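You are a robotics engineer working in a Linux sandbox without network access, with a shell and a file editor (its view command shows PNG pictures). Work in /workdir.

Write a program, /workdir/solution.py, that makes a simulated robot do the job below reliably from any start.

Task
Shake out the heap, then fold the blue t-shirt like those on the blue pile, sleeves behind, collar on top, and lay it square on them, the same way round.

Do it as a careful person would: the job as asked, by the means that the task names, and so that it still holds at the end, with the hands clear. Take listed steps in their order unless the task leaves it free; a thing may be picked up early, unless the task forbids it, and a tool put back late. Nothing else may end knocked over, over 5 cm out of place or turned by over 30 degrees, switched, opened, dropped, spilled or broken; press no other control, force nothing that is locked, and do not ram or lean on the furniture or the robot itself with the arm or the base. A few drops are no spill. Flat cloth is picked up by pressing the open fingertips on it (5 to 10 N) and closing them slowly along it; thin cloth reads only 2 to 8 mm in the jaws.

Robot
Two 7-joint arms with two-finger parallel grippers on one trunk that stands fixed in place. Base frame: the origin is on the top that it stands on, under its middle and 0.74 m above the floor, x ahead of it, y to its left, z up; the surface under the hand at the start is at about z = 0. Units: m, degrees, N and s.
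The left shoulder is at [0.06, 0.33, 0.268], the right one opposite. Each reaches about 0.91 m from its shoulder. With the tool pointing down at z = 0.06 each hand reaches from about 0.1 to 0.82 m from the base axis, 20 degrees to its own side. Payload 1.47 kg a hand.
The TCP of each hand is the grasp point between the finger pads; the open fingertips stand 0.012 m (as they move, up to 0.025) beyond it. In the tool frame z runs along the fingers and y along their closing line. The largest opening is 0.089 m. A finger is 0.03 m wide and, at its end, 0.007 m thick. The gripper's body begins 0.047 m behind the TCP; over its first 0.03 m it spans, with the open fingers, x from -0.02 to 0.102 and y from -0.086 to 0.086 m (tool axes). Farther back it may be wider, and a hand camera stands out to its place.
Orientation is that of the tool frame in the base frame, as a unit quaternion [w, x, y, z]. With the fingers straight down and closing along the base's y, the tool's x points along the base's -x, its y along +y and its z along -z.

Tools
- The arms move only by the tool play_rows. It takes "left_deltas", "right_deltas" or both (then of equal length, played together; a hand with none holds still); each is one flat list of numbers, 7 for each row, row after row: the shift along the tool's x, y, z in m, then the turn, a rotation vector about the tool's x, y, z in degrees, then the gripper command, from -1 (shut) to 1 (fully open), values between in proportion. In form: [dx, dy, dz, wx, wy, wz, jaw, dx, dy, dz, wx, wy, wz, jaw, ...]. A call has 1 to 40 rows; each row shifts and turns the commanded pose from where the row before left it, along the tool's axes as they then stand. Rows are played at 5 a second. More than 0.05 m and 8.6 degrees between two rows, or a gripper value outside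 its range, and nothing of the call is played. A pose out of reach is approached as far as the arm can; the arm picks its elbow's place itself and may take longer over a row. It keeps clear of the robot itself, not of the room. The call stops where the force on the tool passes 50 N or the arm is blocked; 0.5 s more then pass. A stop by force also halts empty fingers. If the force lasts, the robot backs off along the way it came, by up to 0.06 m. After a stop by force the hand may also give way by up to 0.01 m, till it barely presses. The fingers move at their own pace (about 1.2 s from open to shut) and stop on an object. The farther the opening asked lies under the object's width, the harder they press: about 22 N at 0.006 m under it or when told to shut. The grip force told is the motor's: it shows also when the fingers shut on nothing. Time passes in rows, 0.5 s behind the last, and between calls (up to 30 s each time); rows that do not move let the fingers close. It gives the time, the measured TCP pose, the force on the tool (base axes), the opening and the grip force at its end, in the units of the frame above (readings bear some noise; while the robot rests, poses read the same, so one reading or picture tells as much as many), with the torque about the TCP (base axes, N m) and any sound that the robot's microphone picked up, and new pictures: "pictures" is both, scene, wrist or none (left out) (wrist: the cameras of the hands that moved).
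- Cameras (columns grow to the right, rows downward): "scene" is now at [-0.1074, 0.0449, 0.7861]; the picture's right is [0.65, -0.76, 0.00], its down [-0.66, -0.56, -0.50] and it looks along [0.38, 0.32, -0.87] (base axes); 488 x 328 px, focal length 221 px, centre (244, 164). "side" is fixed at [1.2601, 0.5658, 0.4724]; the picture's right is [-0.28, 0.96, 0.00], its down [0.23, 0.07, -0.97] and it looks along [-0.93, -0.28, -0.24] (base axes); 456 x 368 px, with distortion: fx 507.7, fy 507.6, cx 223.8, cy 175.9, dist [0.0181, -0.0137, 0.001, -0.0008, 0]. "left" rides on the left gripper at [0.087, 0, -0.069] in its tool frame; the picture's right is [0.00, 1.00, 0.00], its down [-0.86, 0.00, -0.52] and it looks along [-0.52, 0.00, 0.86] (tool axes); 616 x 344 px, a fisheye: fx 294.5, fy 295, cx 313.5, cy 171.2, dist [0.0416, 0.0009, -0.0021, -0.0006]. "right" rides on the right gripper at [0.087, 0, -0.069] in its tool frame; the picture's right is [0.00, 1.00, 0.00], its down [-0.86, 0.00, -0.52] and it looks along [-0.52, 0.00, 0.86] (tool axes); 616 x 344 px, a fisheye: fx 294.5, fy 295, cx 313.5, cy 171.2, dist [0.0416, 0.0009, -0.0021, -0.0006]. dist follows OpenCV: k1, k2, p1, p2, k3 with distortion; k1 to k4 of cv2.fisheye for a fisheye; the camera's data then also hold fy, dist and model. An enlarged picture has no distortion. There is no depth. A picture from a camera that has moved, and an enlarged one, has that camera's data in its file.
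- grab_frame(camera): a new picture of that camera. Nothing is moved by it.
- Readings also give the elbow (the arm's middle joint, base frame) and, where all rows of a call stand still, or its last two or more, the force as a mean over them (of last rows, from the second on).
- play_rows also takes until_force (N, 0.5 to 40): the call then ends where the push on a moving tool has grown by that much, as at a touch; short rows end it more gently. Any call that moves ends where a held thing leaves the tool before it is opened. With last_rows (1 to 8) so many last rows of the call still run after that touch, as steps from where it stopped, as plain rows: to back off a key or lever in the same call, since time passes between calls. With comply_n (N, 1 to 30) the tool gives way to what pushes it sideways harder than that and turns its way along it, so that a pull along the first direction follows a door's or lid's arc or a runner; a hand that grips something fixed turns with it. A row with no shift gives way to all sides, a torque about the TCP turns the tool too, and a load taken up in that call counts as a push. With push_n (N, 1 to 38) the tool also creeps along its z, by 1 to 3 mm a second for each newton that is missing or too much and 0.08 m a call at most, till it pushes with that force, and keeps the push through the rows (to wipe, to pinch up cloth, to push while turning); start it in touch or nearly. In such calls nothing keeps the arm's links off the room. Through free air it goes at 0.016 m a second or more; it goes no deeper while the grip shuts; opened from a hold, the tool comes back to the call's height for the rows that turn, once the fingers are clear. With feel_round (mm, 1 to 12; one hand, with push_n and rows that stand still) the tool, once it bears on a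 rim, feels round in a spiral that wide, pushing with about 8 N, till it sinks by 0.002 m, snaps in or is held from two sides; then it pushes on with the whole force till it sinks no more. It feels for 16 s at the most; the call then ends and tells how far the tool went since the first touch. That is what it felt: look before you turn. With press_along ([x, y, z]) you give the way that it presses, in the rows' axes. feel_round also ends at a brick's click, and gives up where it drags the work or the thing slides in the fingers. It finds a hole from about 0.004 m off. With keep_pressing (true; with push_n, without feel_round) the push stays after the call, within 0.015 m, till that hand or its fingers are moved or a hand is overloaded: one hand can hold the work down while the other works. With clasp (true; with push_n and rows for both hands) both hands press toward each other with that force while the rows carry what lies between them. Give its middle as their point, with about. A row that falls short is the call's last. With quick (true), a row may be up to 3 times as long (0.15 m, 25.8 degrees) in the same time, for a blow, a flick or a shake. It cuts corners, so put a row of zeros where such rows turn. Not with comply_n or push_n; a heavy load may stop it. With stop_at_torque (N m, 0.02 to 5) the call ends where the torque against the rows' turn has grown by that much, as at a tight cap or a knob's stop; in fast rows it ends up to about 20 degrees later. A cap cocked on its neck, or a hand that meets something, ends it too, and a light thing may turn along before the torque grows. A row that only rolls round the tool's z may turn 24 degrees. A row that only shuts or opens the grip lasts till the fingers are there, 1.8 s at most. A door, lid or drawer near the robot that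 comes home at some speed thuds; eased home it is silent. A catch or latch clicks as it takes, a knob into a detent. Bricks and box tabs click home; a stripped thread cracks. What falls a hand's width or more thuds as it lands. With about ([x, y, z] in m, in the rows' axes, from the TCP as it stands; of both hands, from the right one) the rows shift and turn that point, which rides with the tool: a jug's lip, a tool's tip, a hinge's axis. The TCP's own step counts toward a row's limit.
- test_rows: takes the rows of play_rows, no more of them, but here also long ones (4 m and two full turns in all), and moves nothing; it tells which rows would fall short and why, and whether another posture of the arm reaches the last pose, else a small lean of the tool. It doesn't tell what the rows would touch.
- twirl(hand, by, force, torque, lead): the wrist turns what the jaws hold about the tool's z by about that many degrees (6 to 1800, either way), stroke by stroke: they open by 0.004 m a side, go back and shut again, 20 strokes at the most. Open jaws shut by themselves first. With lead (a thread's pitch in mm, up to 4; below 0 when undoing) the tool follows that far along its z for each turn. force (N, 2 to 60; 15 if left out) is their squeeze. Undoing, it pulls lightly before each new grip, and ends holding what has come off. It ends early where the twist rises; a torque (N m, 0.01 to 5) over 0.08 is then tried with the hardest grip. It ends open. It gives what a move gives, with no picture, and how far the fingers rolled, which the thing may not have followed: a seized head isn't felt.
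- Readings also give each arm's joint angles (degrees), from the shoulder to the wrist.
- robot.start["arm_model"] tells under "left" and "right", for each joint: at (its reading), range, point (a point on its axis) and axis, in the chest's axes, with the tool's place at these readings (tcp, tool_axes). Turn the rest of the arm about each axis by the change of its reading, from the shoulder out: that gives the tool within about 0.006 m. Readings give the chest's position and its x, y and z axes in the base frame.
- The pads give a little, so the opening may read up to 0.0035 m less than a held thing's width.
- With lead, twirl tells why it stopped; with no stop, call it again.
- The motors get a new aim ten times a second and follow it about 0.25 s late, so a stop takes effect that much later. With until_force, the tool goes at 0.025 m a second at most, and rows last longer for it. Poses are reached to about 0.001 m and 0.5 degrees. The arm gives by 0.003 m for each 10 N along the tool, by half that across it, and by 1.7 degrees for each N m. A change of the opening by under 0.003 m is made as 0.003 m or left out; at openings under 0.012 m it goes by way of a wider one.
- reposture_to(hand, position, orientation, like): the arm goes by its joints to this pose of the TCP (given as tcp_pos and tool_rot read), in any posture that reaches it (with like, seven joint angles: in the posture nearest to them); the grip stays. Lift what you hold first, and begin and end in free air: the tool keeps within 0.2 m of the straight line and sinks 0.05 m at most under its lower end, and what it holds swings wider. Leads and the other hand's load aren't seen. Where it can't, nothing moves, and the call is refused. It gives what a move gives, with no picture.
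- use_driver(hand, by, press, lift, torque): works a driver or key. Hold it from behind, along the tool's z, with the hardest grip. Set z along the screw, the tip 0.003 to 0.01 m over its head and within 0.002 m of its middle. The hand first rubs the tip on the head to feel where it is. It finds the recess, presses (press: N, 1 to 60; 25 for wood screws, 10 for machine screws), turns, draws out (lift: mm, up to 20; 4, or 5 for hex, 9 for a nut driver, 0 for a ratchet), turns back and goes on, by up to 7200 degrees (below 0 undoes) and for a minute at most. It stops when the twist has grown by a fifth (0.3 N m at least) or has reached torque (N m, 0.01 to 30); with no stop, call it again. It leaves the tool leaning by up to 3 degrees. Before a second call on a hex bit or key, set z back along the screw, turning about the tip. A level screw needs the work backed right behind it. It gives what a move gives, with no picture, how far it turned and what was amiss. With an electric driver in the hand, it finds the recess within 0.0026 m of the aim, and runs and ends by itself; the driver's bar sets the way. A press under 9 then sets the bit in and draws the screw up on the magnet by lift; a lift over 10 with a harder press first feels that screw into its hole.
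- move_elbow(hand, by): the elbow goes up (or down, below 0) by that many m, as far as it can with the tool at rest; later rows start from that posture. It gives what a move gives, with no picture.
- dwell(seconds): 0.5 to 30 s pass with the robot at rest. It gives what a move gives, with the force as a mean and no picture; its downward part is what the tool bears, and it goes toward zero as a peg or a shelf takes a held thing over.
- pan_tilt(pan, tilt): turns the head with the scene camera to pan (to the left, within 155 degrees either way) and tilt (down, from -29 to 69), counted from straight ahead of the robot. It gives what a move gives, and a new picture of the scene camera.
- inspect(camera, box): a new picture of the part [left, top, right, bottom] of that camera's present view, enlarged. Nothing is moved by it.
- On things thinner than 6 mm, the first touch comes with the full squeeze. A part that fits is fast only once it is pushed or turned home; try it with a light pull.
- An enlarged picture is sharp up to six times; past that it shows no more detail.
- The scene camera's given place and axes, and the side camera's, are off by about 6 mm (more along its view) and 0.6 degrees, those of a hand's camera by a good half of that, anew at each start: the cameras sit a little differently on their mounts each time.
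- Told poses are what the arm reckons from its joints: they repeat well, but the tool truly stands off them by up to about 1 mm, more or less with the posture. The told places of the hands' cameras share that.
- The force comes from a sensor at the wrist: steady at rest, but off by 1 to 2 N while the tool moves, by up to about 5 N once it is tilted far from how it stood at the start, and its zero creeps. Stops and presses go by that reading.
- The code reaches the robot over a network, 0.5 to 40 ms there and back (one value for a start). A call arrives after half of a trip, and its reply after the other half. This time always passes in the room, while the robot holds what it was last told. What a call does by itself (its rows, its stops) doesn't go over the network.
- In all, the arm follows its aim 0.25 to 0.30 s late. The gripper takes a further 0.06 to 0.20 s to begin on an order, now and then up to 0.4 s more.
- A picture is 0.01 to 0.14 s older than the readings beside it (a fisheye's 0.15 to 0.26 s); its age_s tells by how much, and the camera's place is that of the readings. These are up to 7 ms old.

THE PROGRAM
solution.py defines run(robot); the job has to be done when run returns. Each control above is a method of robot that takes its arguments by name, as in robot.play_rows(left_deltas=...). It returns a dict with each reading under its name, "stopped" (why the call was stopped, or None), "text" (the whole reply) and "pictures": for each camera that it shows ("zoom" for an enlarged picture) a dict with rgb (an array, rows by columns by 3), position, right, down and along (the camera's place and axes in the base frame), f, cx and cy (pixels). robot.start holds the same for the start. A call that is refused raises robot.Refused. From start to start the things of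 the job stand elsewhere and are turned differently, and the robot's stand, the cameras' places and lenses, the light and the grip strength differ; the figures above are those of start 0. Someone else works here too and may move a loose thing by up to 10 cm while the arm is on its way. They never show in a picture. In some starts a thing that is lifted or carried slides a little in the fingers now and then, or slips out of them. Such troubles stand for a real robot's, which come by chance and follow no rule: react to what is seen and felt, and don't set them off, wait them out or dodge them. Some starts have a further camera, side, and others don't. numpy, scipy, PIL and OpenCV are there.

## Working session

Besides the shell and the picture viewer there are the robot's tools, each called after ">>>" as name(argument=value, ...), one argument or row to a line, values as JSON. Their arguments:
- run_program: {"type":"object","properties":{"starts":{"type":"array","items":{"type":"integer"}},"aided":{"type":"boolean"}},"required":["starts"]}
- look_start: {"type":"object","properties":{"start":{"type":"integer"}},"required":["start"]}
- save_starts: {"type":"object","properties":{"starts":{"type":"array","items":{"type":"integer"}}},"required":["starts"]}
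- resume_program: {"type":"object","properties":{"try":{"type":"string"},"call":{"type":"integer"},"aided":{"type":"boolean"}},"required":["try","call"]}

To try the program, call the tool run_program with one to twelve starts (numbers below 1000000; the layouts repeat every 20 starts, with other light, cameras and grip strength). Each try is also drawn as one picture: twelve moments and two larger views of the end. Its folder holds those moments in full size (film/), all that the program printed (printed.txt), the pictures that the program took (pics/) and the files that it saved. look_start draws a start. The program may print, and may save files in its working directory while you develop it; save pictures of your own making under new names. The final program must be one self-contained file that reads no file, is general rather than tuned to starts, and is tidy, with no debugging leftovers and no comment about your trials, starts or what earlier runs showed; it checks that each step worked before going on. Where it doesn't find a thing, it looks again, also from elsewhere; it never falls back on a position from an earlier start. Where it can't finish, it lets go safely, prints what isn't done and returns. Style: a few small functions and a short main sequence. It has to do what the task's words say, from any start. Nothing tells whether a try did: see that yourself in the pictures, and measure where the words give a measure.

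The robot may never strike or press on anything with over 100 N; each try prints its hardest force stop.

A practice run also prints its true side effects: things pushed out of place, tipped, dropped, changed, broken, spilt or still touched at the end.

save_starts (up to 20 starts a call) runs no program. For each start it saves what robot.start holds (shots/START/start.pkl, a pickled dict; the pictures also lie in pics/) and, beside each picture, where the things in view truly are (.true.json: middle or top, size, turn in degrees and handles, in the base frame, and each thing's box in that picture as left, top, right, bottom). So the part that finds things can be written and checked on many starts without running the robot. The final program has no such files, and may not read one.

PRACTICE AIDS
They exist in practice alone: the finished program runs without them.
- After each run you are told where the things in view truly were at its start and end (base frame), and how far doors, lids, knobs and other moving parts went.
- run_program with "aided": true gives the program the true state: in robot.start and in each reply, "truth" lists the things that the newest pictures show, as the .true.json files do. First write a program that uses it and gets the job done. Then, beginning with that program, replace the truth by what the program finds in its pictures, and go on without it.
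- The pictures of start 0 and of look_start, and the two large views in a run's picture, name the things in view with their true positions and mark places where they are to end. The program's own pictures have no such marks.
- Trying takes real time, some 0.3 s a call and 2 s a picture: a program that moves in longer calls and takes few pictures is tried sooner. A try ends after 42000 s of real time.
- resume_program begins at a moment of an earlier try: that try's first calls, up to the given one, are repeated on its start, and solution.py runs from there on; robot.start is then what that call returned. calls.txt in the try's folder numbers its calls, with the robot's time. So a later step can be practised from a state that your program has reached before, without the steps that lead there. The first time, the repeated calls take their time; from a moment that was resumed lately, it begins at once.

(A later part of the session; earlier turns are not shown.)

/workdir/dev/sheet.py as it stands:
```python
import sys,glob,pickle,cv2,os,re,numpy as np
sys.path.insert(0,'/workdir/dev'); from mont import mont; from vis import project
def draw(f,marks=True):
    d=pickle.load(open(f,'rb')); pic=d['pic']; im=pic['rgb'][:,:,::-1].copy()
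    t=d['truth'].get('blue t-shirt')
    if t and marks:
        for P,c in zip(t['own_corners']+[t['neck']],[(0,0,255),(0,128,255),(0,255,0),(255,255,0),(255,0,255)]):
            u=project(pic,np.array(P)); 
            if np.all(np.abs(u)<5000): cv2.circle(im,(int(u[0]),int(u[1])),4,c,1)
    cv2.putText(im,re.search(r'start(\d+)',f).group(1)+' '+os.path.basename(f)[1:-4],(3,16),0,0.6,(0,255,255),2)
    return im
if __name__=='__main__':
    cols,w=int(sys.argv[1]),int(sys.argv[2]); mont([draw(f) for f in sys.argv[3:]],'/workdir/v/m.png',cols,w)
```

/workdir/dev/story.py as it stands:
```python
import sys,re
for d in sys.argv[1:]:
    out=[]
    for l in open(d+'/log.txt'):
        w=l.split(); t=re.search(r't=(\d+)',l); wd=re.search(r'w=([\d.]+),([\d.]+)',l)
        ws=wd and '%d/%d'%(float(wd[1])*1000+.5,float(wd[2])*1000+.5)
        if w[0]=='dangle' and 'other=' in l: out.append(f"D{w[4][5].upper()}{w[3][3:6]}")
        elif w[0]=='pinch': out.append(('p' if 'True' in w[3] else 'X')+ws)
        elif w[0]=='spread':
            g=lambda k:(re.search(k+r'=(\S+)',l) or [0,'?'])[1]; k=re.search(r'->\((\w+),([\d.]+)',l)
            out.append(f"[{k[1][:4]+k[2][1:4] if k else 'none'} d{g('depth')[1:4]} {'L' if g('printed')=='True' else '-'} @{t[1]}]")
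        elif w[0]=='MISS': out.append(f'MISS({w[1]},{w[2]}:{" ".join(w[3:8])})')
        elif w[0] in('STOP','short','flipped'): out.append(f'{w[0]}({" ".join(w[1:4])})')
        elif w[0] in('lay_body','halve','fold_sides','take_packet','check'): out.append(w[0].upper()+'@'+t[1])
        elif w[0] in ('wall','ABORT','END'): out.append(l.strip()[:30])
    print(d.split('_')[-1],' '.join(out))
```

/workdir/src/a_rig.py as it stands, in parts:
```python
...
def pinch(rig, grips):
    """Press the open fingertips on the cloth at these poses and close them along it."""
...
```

View /workdir/v/m.png

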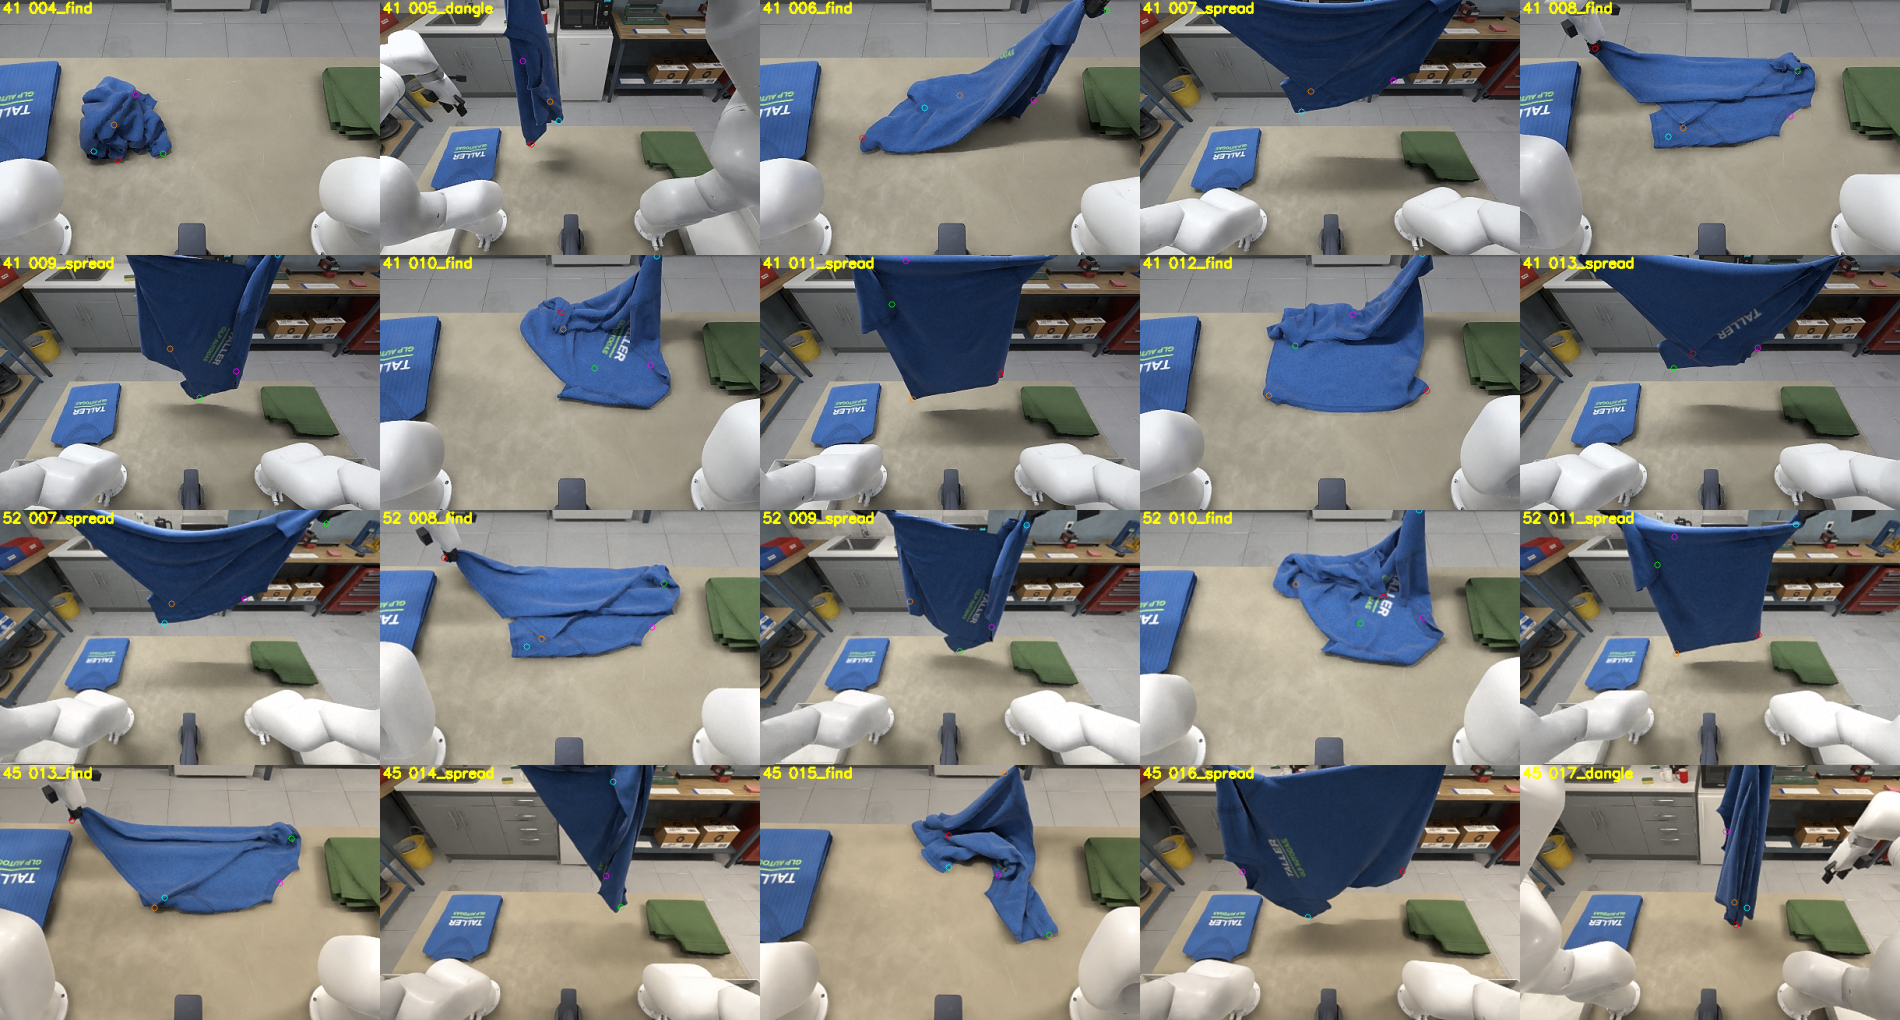

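```bash
cd /workdir; python dev/sheet.py 6 320 $(ls runs/019_start47/s0*.pkl | sed -n '4,21p') $(ls runs/019_start48/s0*.pkl | sed -n '4,21p')
```

```text
(no output)
```

View /workdir/v/m.png

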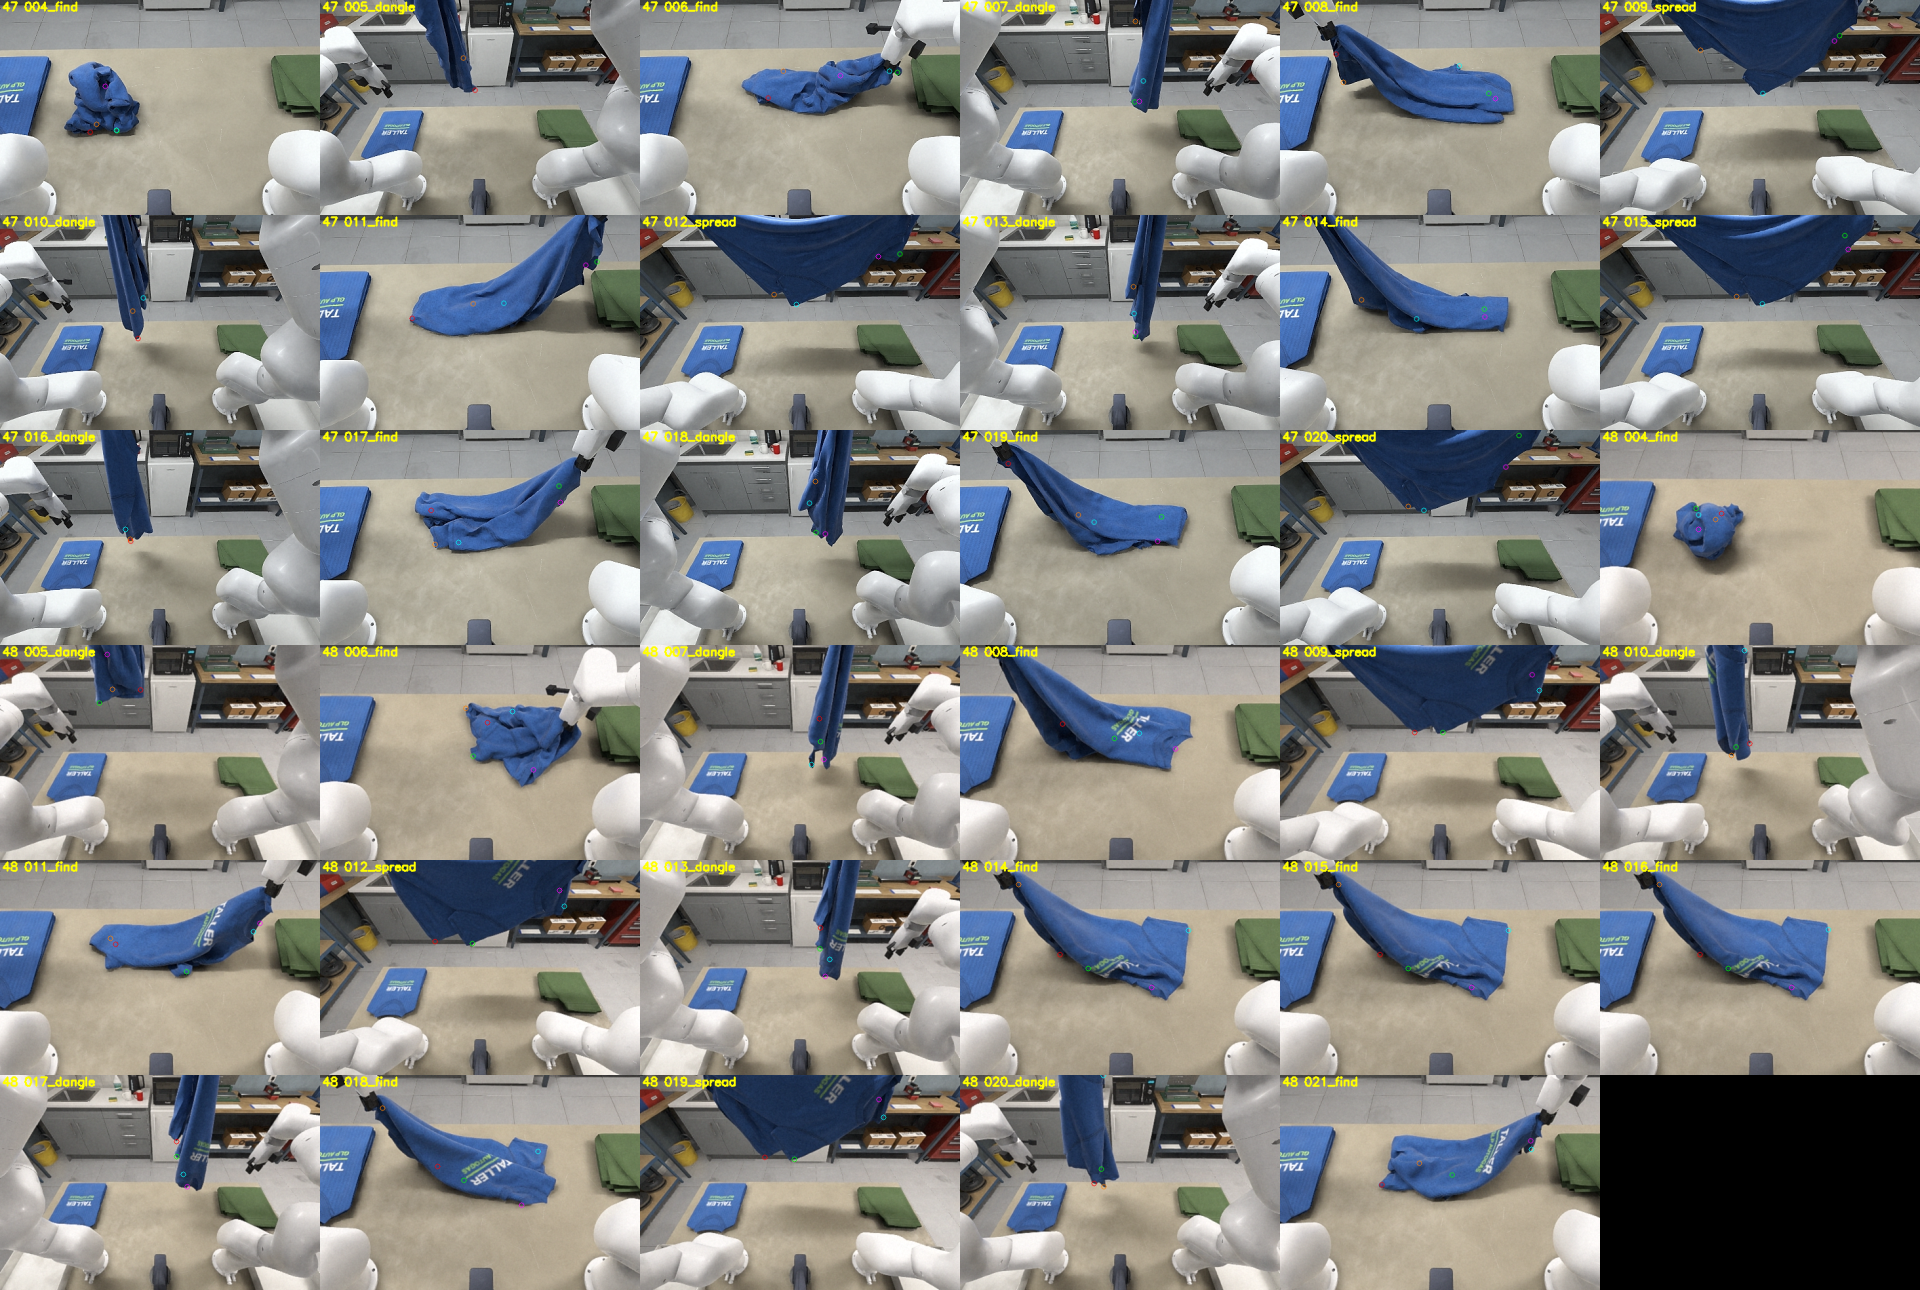

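```bash
cd /workdir; grep -n "pinch" runs/019_start48/log.txt | cut -c1-100; awk '{print $1, $2-p, $2; p=$2}' runs/019_start48/calls.txt | sed -n '50,72p' | tr '\n' ';'; echo; grep -E "pinch|waist|lay_body" runs/019_start46/log.txt | cut -c1-250; python dev/sheet.py 4 480 $(ls runs/019_start46/s0*.pkl | sed -n '11,18p') $(ls runs/019_start45/s0*.pkl | sed -n '21,24p') $(ls runs/019_start42/s0*.pkl | sed -n '11,14p')
```

```text
10:  slow pinch 4 rows 3.500
11:pinch t=26.3 w=0.0595,0.0099 ->True
16:  slow pinch 4 rows 3.400
17:pinch t=43.9 w=0.0035,0.0088 ->True
23:  slow pinch 4 rows 3.600
24:pinch t=62.5 w=0.0032,0.0045 ->True
31:pinch t=87.8 w=0.0072,0.004 ->True
38:  slow pinch 4 rows 2.900
39:pinch t=113.9 w=0.0067,0.0 ->False
41:pinch t=124.9 w=0.0067,0.0 ->False
43:pinch t=134.2 w=0.0067,0.0 ->False
48:  slow pinch 4 rows 3.500
49:pinch t=155.7 w=0.0067,0.0048 ->True
56:  slow pinch 4 rows 3.400
57:pinch t=183.9 w=0.0035,0.0045 ->True
50 3.7 105.2;51 0 105.2;52 3.1 108.3;53 0.1 108.4;54 2.6 111.0;55 2.9 113.9;56 2.1 116.0;57 1.2 117.2;58 2.6 119.8;59 0 119.8;60 3 122.8;61 2.1 124.9;62 1.6 126.5;63 1.3 127.8;64 1.4 129.2;65 0 129.2;66 2.2 131.4;67 2.8 134.2;68 2 136.2;69 1.4 137.6;70 1.5 139.1;71 2.8 141.9;72 3.7 145.6;
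  slow pinch 4 rows 2.800
pinch t=23.6 w=0.0597,0.0106 ->True
  slow pinch 4 rows 3.000
pinch t=41.0 w=0.0053,0.0091 ->True
  slow pinch 4 rows 6.100
pinch t=62.6 w=0.0046,0.0046 ->True
pinch t=84.9 w=0.0046,0.008 ->True
  snap 12 lay_body t=101.5 neck [0.347, 0.06, 0.008] top 0.048
  snap 13 lay_body t=109.2 neck [0.326, 0.062, 0.005] top 0.048
  snap 14 lay_body t=117.1 neck [0.267, 0.073, 0.002] top 0.048
lay_body t=121.8 w=0.06,0.0604 ->None hold=(sleeves,0.588,0.442,[0.104,0.268],([0.128,0.268],[-0.268,0.336]),False) start=0.516 _=2 corners=([0.59,0.254],[0.578,-0.206]) gaps=(0.011,0.023)
waist_grip t=121.8 w=0.06,0.0604 ->None hand=left below=0.296 side=1 corner=[0.59,0.254] way=2.221 hem=[0.59,0.243]
waist_grip t=121.8 w=0.06,0.0604 ->None hand=right below=0.296 side=-1 corner=[0.578,-0.206] way=-1.562 hem=[0.578,-0.214]
  slow pinch 4 rows 6.100
pinch t=130.3 w=0.0034,0.0 ->False
waist_grip t=135.2 w=0.0452,0.0448 ->None hand=left below=0.296 side=1 corner=[0.582,0.256] way=2.429 hem=[0.582,0.247]
waist_grip t=135.2 w=0.0452,0.0448 ->None hand=right below=0.296 side=-1 corner=[0.578,-0.204] way=-1.285 hem=[0.576,-0.213]
  slow pinch 4 rows 2.800
pinch t=140.4 w=0.0,0.0 ->False
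waist_grip t=145.6 w=0.0445,0.0448 ->None hand=left below=0.296 side=1 corner=[0.582,0.256] way=1.909 hem=[0.582,0.246]
waist_grip t=145.6 w=0.0445,0.0448 ->None hand=right below=0.296 side=-1 corner=[0.578,-0.204] way=-1.042 hem=[0.576,-0.212]
pinch t=150.4 w=0.0,0.0 ->False
  short pinch left 0.091 [0.178,-0.229,0.014] [50, 27, 31, 102, -17, 56, -65]
pinch t=161.3 w=0.0,0.0597 ->False
  slow pinch 4 rows 3.000
pinch t=174.0 w=0.008,0.0597 ->True
```

View /workdir/v/m.png

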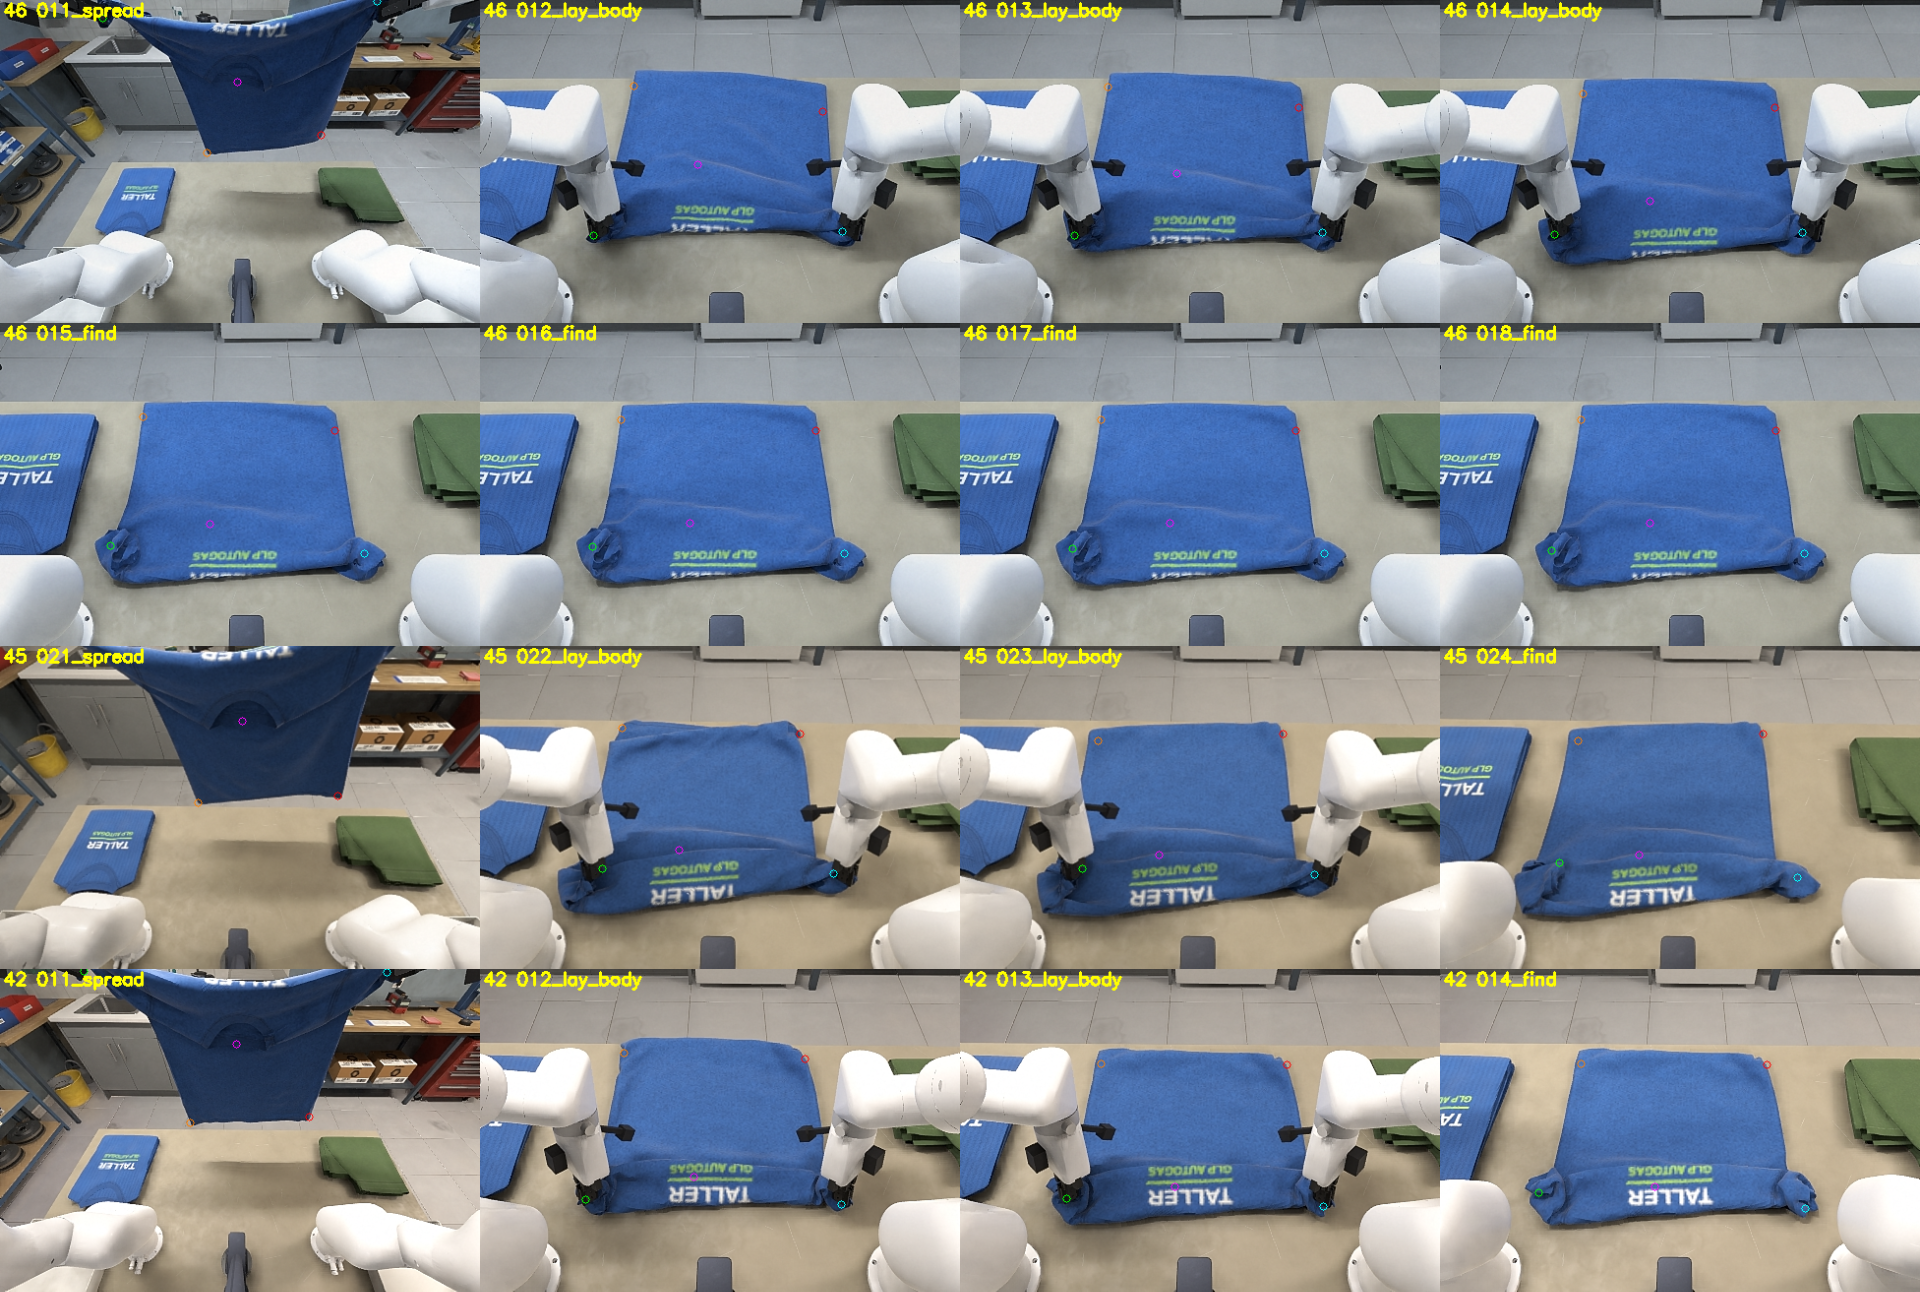

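```bash
cd /workdir
ls runs/01[012]_start*/*.pkl | sed 's/runs\///;s/.pkl//' | tr '\n' ' '; sed -n 1,50p dev/fold.py; python dev/sheet.py 5 380 $(ls runs/010_start0/s0*.pkl | sed -n '2,6p') $(ls runs/011_start0/s0*.pkl | sed -n '2,6p') $(ls runs/012_start1/s0*.pkl | sed -n '2,6p')
```

```text
010_start0/s001_first 010_start0/s002_hemlaid 010_start0/s003_hem 010_start0/s004_hemhold 010_start0/s005_drawn 010_start0/s006_before 011_start0/s001_first 011_start0/s002_hemlaid 011_start0/s003_hem 011_start0/s004_hemhold 011_start0/s005_drawn 011_start0/s006_before 011_start0/s007_before 011_start0/s008_before 011_start0/s009_before 011_start0/s010_end 012_start1/s001_first 012_start1/s002_hemlaid 012_start1/s003_hem 012_start1/s004_hemhold 012_start1/s005_drawn 012_start1/s006_flat 012_start1/s007_spread 012_start1/s008_sleeve 012_start1/s009_onefold 012_start1/s010_pulled 012_start1/s011_turning 012_start1/s012_turned 012_start1/s013_end 012_start1/s014_endzoom TIP = 0.0245
def wrist_reach(h, p, R):
    z = R.apply([0, 0, 1]); d = p - 0.2467 * z - [0.06, 0.33 * SIDE[h], 0.268]; a = d @ z
    return np.hypot(a, np.linalg.norm(d - a * z) - 0.076)

def tip_pose(h, p, yaw, jaw=None, pitch=0.0, radial=True):
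    """Fingertips at p; leans as little as the reach allows, radially or about the closing line only."""
    p = np.array(p, float); az = np.radians(azimuth(h, p))
    for lean in np.arange(0, 76, 2.0):
        R = Rot.from_rotvec(np.array([np.sin(az), -np.cos(az), 0]) * np.radians(lean)) * tool(yaw, pitch) if radial else tool(yaw, pitch + lean)
        q = p - TIP * R.apply([0, 0, 1]) + [0, 0, 0 if radial else 0.012 * np.sin(np.radians(lean))]
        if wrist_reach(h, q, R) < 0.625: break
    return (q, R, jaw)

def tip(b, h): return b.pos(h) + TIP * b.rot(h).apply([0, 0, 1])

def nip(b, spots, width=0.055, z=0.0, above=0.09):
    at = lambda dz: {h: (lambda t: (t[0] + [0, 0, dz], t[1], jaw_for(width)))(tip_pose(h, [*xy, z], yaw, radial=False)) for h, (xy, yaw) in spots.items()}
    b.fast(at(above), dict(at(0.035), step=0.04), dict(at(0.008), step=0.02))
    for attempt in range(3):
        try:
            b.go(at(0), {h: (None, None, -1) for h in spots}); break
        except Stop as e:
            if "left the tool" not in str(e): raise
    b.say("nipped")
    return all(b.width(h) > 0.0015 for h in spots)

def let_go(b, hands, width=0.05, rise=0.08):
    b.go({h: (None, None, jaw_for(width)) for h in hands}); b.fast({h: (b.pos(h) + [0, 0, rise],) for h in hands}, step=0.04)

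def aside(b):
    b.fast({h: ([0.42, 0.45 * SIDE[h], 0.33], tool(-30 * SIDE[h]), jaw_for(0.055)) for h in HANDS}, step=0.1, turn=20)

def points(m): return np.c_[GX[m], GY[m]]
def cloth(pic, y_max=0.335, z=0.004):
    m = blue(top_view(pic, z)) & (GX < 0.63) & (GY < y_max) & (GY > -0.5)
    return ndimage.binary_fill_holes(largest(ndimage.binary_opening(m, iterations=1)))

def lay_hem(b):
    half = (b.pos("left") - b.pos("right"))[1] / 2
    b.fast(dict(both(0.49, half, 0.53, 35), n=6), dict(both(0.49, half, 0.50, 30), n=2), dict(both(0.45, half, 0.42, 20), n=3), both(0.31, half - 0.02, 0.24, 0), both(0.27, 0.19, 0.07, 0), step=0.05)
    look(b, "hemlaid"); let_go(b, HANDS); aside(b)

def pick_hem(b):
    P = points(cloth(look(b, "hem"))); c = {h: P[np.argmax(P @ [1, 0.6 * SIDE[h]])] for h in HANDS}
    u = c["left"] - c["right"]; span = np.linalg.norm(u); u /= span; n = np.array([u[1], -u[0]]); a = np.degrees(np.arctan2(n[1], n[0])); log("hem", c["left"], c["right"], span)
    nip(b, {h: (c[h] - 0.014 * n - 0.018 * u * SIDE[h], a - 90 * SIDE[h]) for h in HANDS})
    return span / 2 - 0.018

def hem_pose(x, z, half, y0, pitch=None):
```

View /workdir/v/m.png

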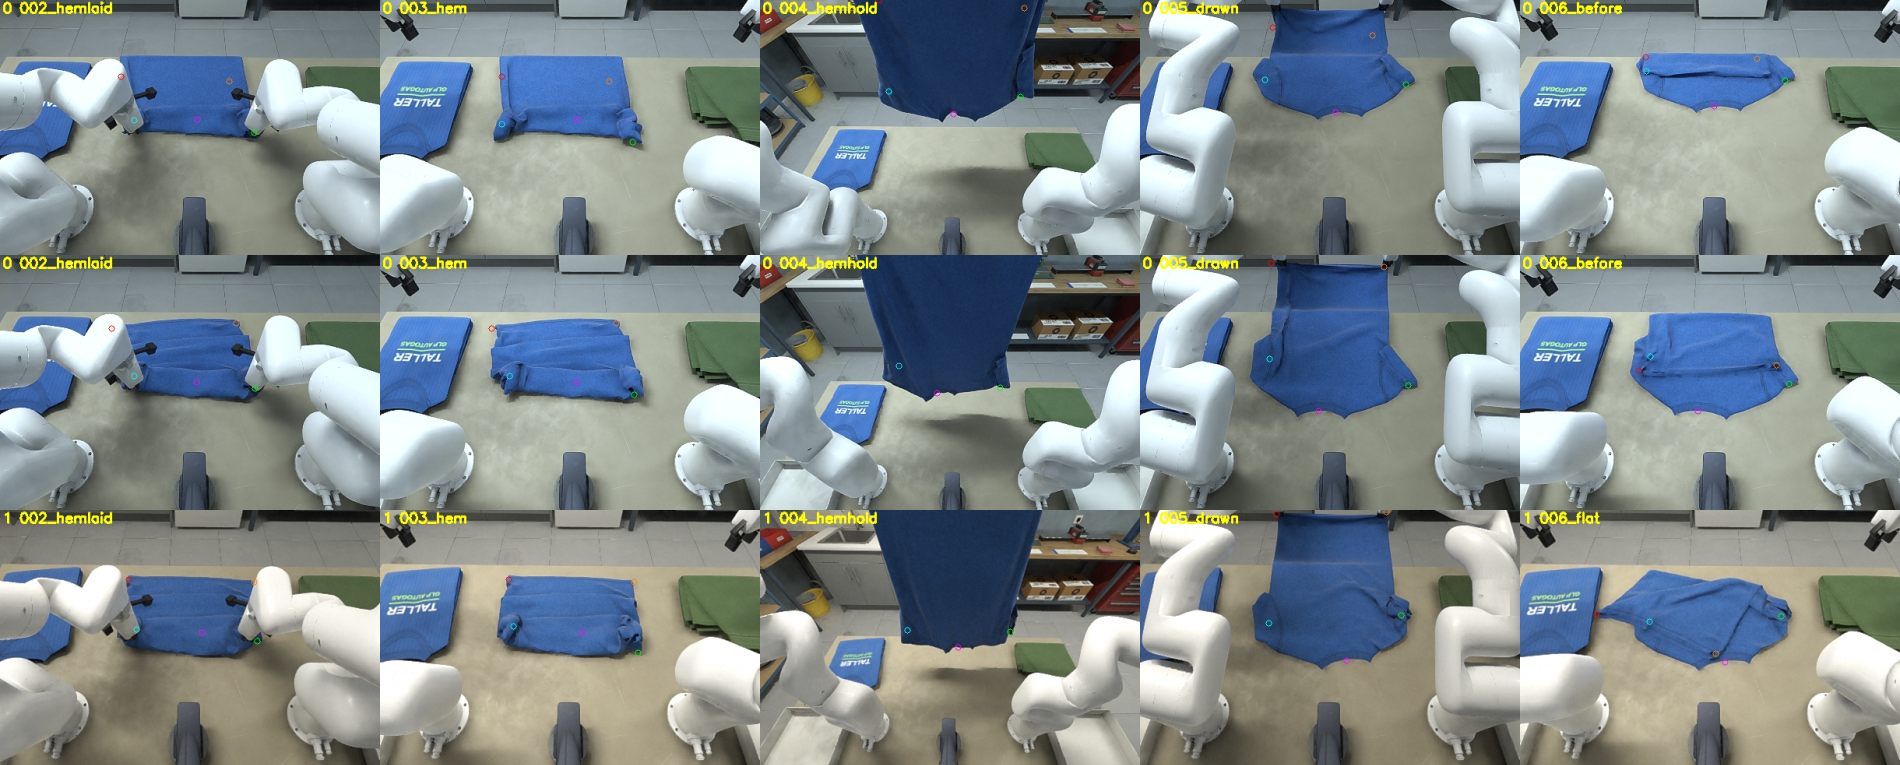

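```bash
cd /workdir; ls; wc -l src/*; cat src/build.sh; cat src/a_rig.py
```

```text
dev
pics
runs
shots
solution.py
src
start0
v
  243 src/a_rig.py
  176 src/b_see.py
    5 src/build.sh
  131 src/c_unfold.py
  203 src/d_fold.py
   14 src/t_cal.py
   23 src/y_var.py
   53 src/z_dbg.py
  848 total
#!/bin/bash
# build.sh [final]
cd /workdir/src
if [ "$1" = final ]; then cat a_rig.py b_see.py c_unfold.py d_fold.py > ../solution.py
else cat a_rig.py b_see.py c_unfold.py d_fold.py y_var.py z_dbg.py > ../solution.py; fi
"""Shake out the blue t-shirt, fold it like those on the blue pile and lay it on them.

The shirt is unfolded by taking its lowest tip again and again until it hangs by its
sleeves. It is then halved face down, its sides are folded in, and the packet is lifted
by its fold and turned face up on to the pile.
"""
from collections import namedtuple

import cv2
import numpy as np
from scipy import ndimage
from scipy.optimize import least_squares
from scipy.spatial.transform import Rotation

HANDS = ("left", "right")
SIDE = {"left": 1, "right": -1}
OTHER = {"left": "right", "right": "left"}
SHOULDER = {hand: np.array([0.06, 0.33 * SIDE[hand], 0.268]) for hand in HANDS}
FINGER = 0.0245  # from the TCP to the fingertips
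OPENING = 0.089
PILE_HEIGHT = 0.035


class Miss(Exception):
    """A step did not work."""


# ---------------------------------------------------------------- moving

# Where the fingertips go, how the tool stands, how wide the jaws are; None keeps a part as it is.
Pose = namedtuple("Pose", "tip rot width", defaults=(None, None, None))


def heading(degrees):
    return np.array([np.cos(np.radians(degrees)), np.sin(np.radians(degrees))])


def bearing(vector):
    return np.degrees(np.arctan2(vector[1], vector[0]))


def tool(yaw, lean=(0, 0)):
    """Fingers down with the camera toward yaw, then leant to point by so many degrees along x and y."""
    upright = Rotation.from_euler("ZX", [yaw, 180], degrees=True)
    return Rotation.from_rotvec([lean[1], -lean[0], 0], degrees=True) * upright


def reaching(hand, tip, rot, width=None):
    """The pose asked, leant to or from the shoulder as far as the arm needs to reach it."""
    tip = np.array(tip, float)
    hinge = np.append(heading(bearing(tip - SHOULDER[hand]) - 90), 0)
    best = (np.inf, None)
    for lean in sorted(range(-45, 81), key=abs):
        leant = Rotation.from_rotvec(lean * hinge, degrees=True) * rot
        along = leant.apply([0, 0, 1])
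        wrist = tip - 0.271 * along - SHOULDER[hand]
        span = np.hypot(wrist @ along, np.linalg.norm(np.cross(wrist, along)) - 0.076)
        excess = max(span - 0.632, 0.165 - span)
        if excess < best[0]:
            best = (excess, leant)
        if excess < 0:
            break
    return Pose(tip, best[1], width)


def pose(hand, tip, yaw, lean=(0, 0), width=None):
    return reaching(hand, tip, tool(yaw, lean), width)


def aloft(hand, x, y, z):
    """A pose for carrying cloth: turned inward, and the more level the higher it is."""
    yaw = -45 * SIDE[hand]
    return pose(hand, [x, y, z], yaw, np.interp(z, [0.3, 0.8], [0, 75]) * heading(yaw))


def abreast(x, span, z):
    return {hand: aloft(hand, x, SIDE[hand] * span / 2, z) for hand in HANDS}


class Rig:
    """The robot with its newest readings."""

    def __init__(self, robot):
        self.robot = robot
        self.now = dict(robot.start)
        self.asked = {hand: self.width(hand) if self.width(hand) > 0.025 else 0.0 for hand in HANDS}
        self.camera_error = np.zeros(6)
        self.table_box = self.table_edge = self.pile = None

    def call(self, name, **arguments):
        try:
            reply = getattr(self.robot, name)(**arguments)
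        except self.robot.Refused as refusal:
            raise Miss(f"{name} was refused: {refusal}") from refusal
        self.now.update(reply)
        return reply

    def rot(self, hand):
        return Rotation.from_quat(np.roll(self.now[hand + "_tool_rot"], -1))

    def tip(self, hand):
        return self.now[hand + "_tcp_pos"] + self.rot(hand).apply([0, 0, FINGER])

    def width(self, hand):
        return self.now[hand + "_grip_width"]

    def holds(self, hand):
        return self.asked[hand] == 0 and 0.001 < self.width(hand) < 0.03

    def span(self):
        return np.linalg.norm(self.tip("left") - self.tip("right"))

    def track(self, legs, step, turn):
        """The poses row by row. A leg maps hands to poses and may ask for more "rows"."""
        hands = [hand for hand in HANDS if any(hand in leg for leg in legs)]
        tracks = {hand: [Pose(self.tip(hand), self.rot(hand), self.asked[hand])] for hand in hands}
        for leg in legs:
            changes, rows = {}, leg.get("rows", 1)
            for hand in hands:
                start = tracks[hand][-1]
                goal = Pose(*(old if new is None else new for old, new in zip(start, leg.get(hand, start))))
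                shift, spin = goal.tip - start.tip, (start.rot.inv() * goal.rot).as_rotvec(degrees=True)
                changes[hand] = (start, shift, spin, goal.width)
                rows = max(rows, int(np.ceil(max(np.linalg.norm(shift) / step, np.linalg.norm(spin) / turn))))
            for hand, (start, shift, spin, width) in changes.items():
                tracks[hand] += [Pose(start.tip + part * shift, start.rot * Rotation.from_rotvec(part * spin, degrees=True), width)
                                 for part in np.arange(1, rows + 1) / rows]
        return {hand: poses[1:] for hand, poses in tracks.items()}

    def deltas(self, hand, poses):
        tcp, rot, flat = np.array(self.now[hand + "_tcp_pos"]), self.rot(hand), []
        for goal in poses:
            goal_tcp = goal.tip - goal.rot.apply([0, 0, FINGER])
            flat += [*rot.inv().apply(goal_tcp - tcp), *(rot.inv() * goal.rot).as_rotvec(degrees=True),
                     min(2 * goal.width / OPENING - 1, 1)]
            tcp, rot = goal_tcp, goal.rot
        return [round(float(value), 6) for value in flat]

    def move(self, *legs, step=0.08, turn=18, **options):
        """Play the legs; any stop but a touch that was asked for is a miss."""
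        if step > 0.045:
            options["quick"] = True
        tracks = self.track(legs, step, turn if step > 0.045 else 8)
        for first in range(0, len(next(iter(tracks.values()))), 40):
            part = {hand: poses[first:first + 40] for hand, poses in tracks.items()}
            reply = self.call("play_rows", **{hand + "_deltas": self.deltas(hand, poses) for hand, poses in part.items()}, **options)
            self.asked.update({hand: poses[-1].width for hand, poses in part.items()})
            if reply["stopped"]:
                if "until_force" in options and "as much as was asked" in reply["stopped"]:
                    return
                raise Miss(reply["stopped"])

    def picture(self, camera="scene", box=None):
        reply = self.call("inspect", camera=camera, box=box) if box else self.call("grab_frame", camera=camera)
        picture = next(iter(reply["pictures"].values()))
        return corrected(picture, self.camera_error) if camera == "scene" else picture


def shifted(rig, hands, shift):
    return {hand: reaching(hand, rig.tip(hand) + shift, rig.rot(hand)) for hand in hands}


def jaws(hands, width):
    return {hand: Pose(width=width) for hand in hands}


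def pause(rows):
    return {"rows": rows}


def bowed(rig, goals):
    """Two legs to the goals that bow round each hand's own shoulder."""
    halfway = {}
    for hand, goal in goals.items():
        ends = np.array([rig.tip(hand), goal.tip]) - SHOULDER[hand]
        middle = ends.mean(0)
        middle[:2] *= np.linalg.norm(ends[:, :2], axis=1).mean() / np.linalg.norm(middle[:2])
        spin = (rig.rot(hand).inv() * goal.rot).as_rotvec()
        halfway[hand] = reaching(hand, SHOULDER[hand] + middle, rig.rot(hand) * Rotation.from_rotvec(spin / 2), goal.width)
    return halfway, goals


def parked(hand):
    return pose(hand, [0.41, 0.46 * SIDE[hand], 0.31], -20 * SIDE[hand])


def park(rig, hands=HANDS):
    rig.move(*bowed(rig, {hand: parked(hand) for hand in hands}), step=0.1)


def rest_posture(rig, hand):
    """Park the hand with its elbow up and its camera outward."""
    goal = parked(hand)
    rig.call("reposture_to", hand=hand, position=(goal.tip + [0, 0, FINGER]).tolist(),
             orientation=np.roll(goal.rot.as_quat(), 1).tolist(), like=[-20, -19, 0, 120, 0, 80, -40])


def confirm(fact, otherwise):
    if not fact:
        raise Miss(otherwise)


def carry(rig, hands, *legs, **options):
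    """Move, and make sure that these hands still hold the cloth."""
    rig.move(*legs, **options)
    confirm(all(rig.holds(hand) for hand in hands), "the shirt slipped out of the fingers")


def shake(rig, hands, strokes):
    down, up = shifted(rig, hands, [0, 0, -0.13]), shifted(rig, hands, [0, 0, 0])
    carry(rig, hands, *[down, pause(1), up, pause(1)] * strokes, pause(2), step=0.14)


def pinch(rig, grips):
    """Press the open fingertips on the cloth at these poses and close them along it."""
    def above(height):
        return {hand: grip._replace(tip=grip.tip + [0, 0, height]) for hand, grip in grips.items()}
    rig.move(*bowed(rig, above(0.10)), above(0.04) | pause(2), above(0.014) | pause(2), step=0.09)
    try:
        rig.move(pause(2), jaws(grips, 0) | pause(2), step=0.04, push_n=7)
    except Miss as stop:
        confirm("left the tool" in str(stop), str(stop))
        rig.move(jaws(grips, 0), step=0.04)
    return all(rig.holds(hand) for hand in grips)


def let_go(rig, hands, width=0.045):
    """Open, draw the fingers out of the cloth and rise."""
    rig.move(jaws(hands, width), step=0.04)
    drawn = {hand: reaching(hand, rig.tip(hand) - rig.rot(hand).apply([0, 0, 0.04]), rig.rot(hand)) for hand in hands}
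    risen = {hand: reaching(hand, goal.tip + [0, 0, 0.08], goal.rot) for hand, goal in drawn.items()}
    rig.move(drawn | pause(2), risen)


def take(rig, find):
    """Pinch the cloth where find() says; after a miss, let go and look again."""
    for attempt in range(3):
        grips = find(attempt)
        if pinch(rig, grips):
            return grips
        let_go(rig, grips)
        park(rig, grips)
    raise Miss("the fingers close on nothing")
```

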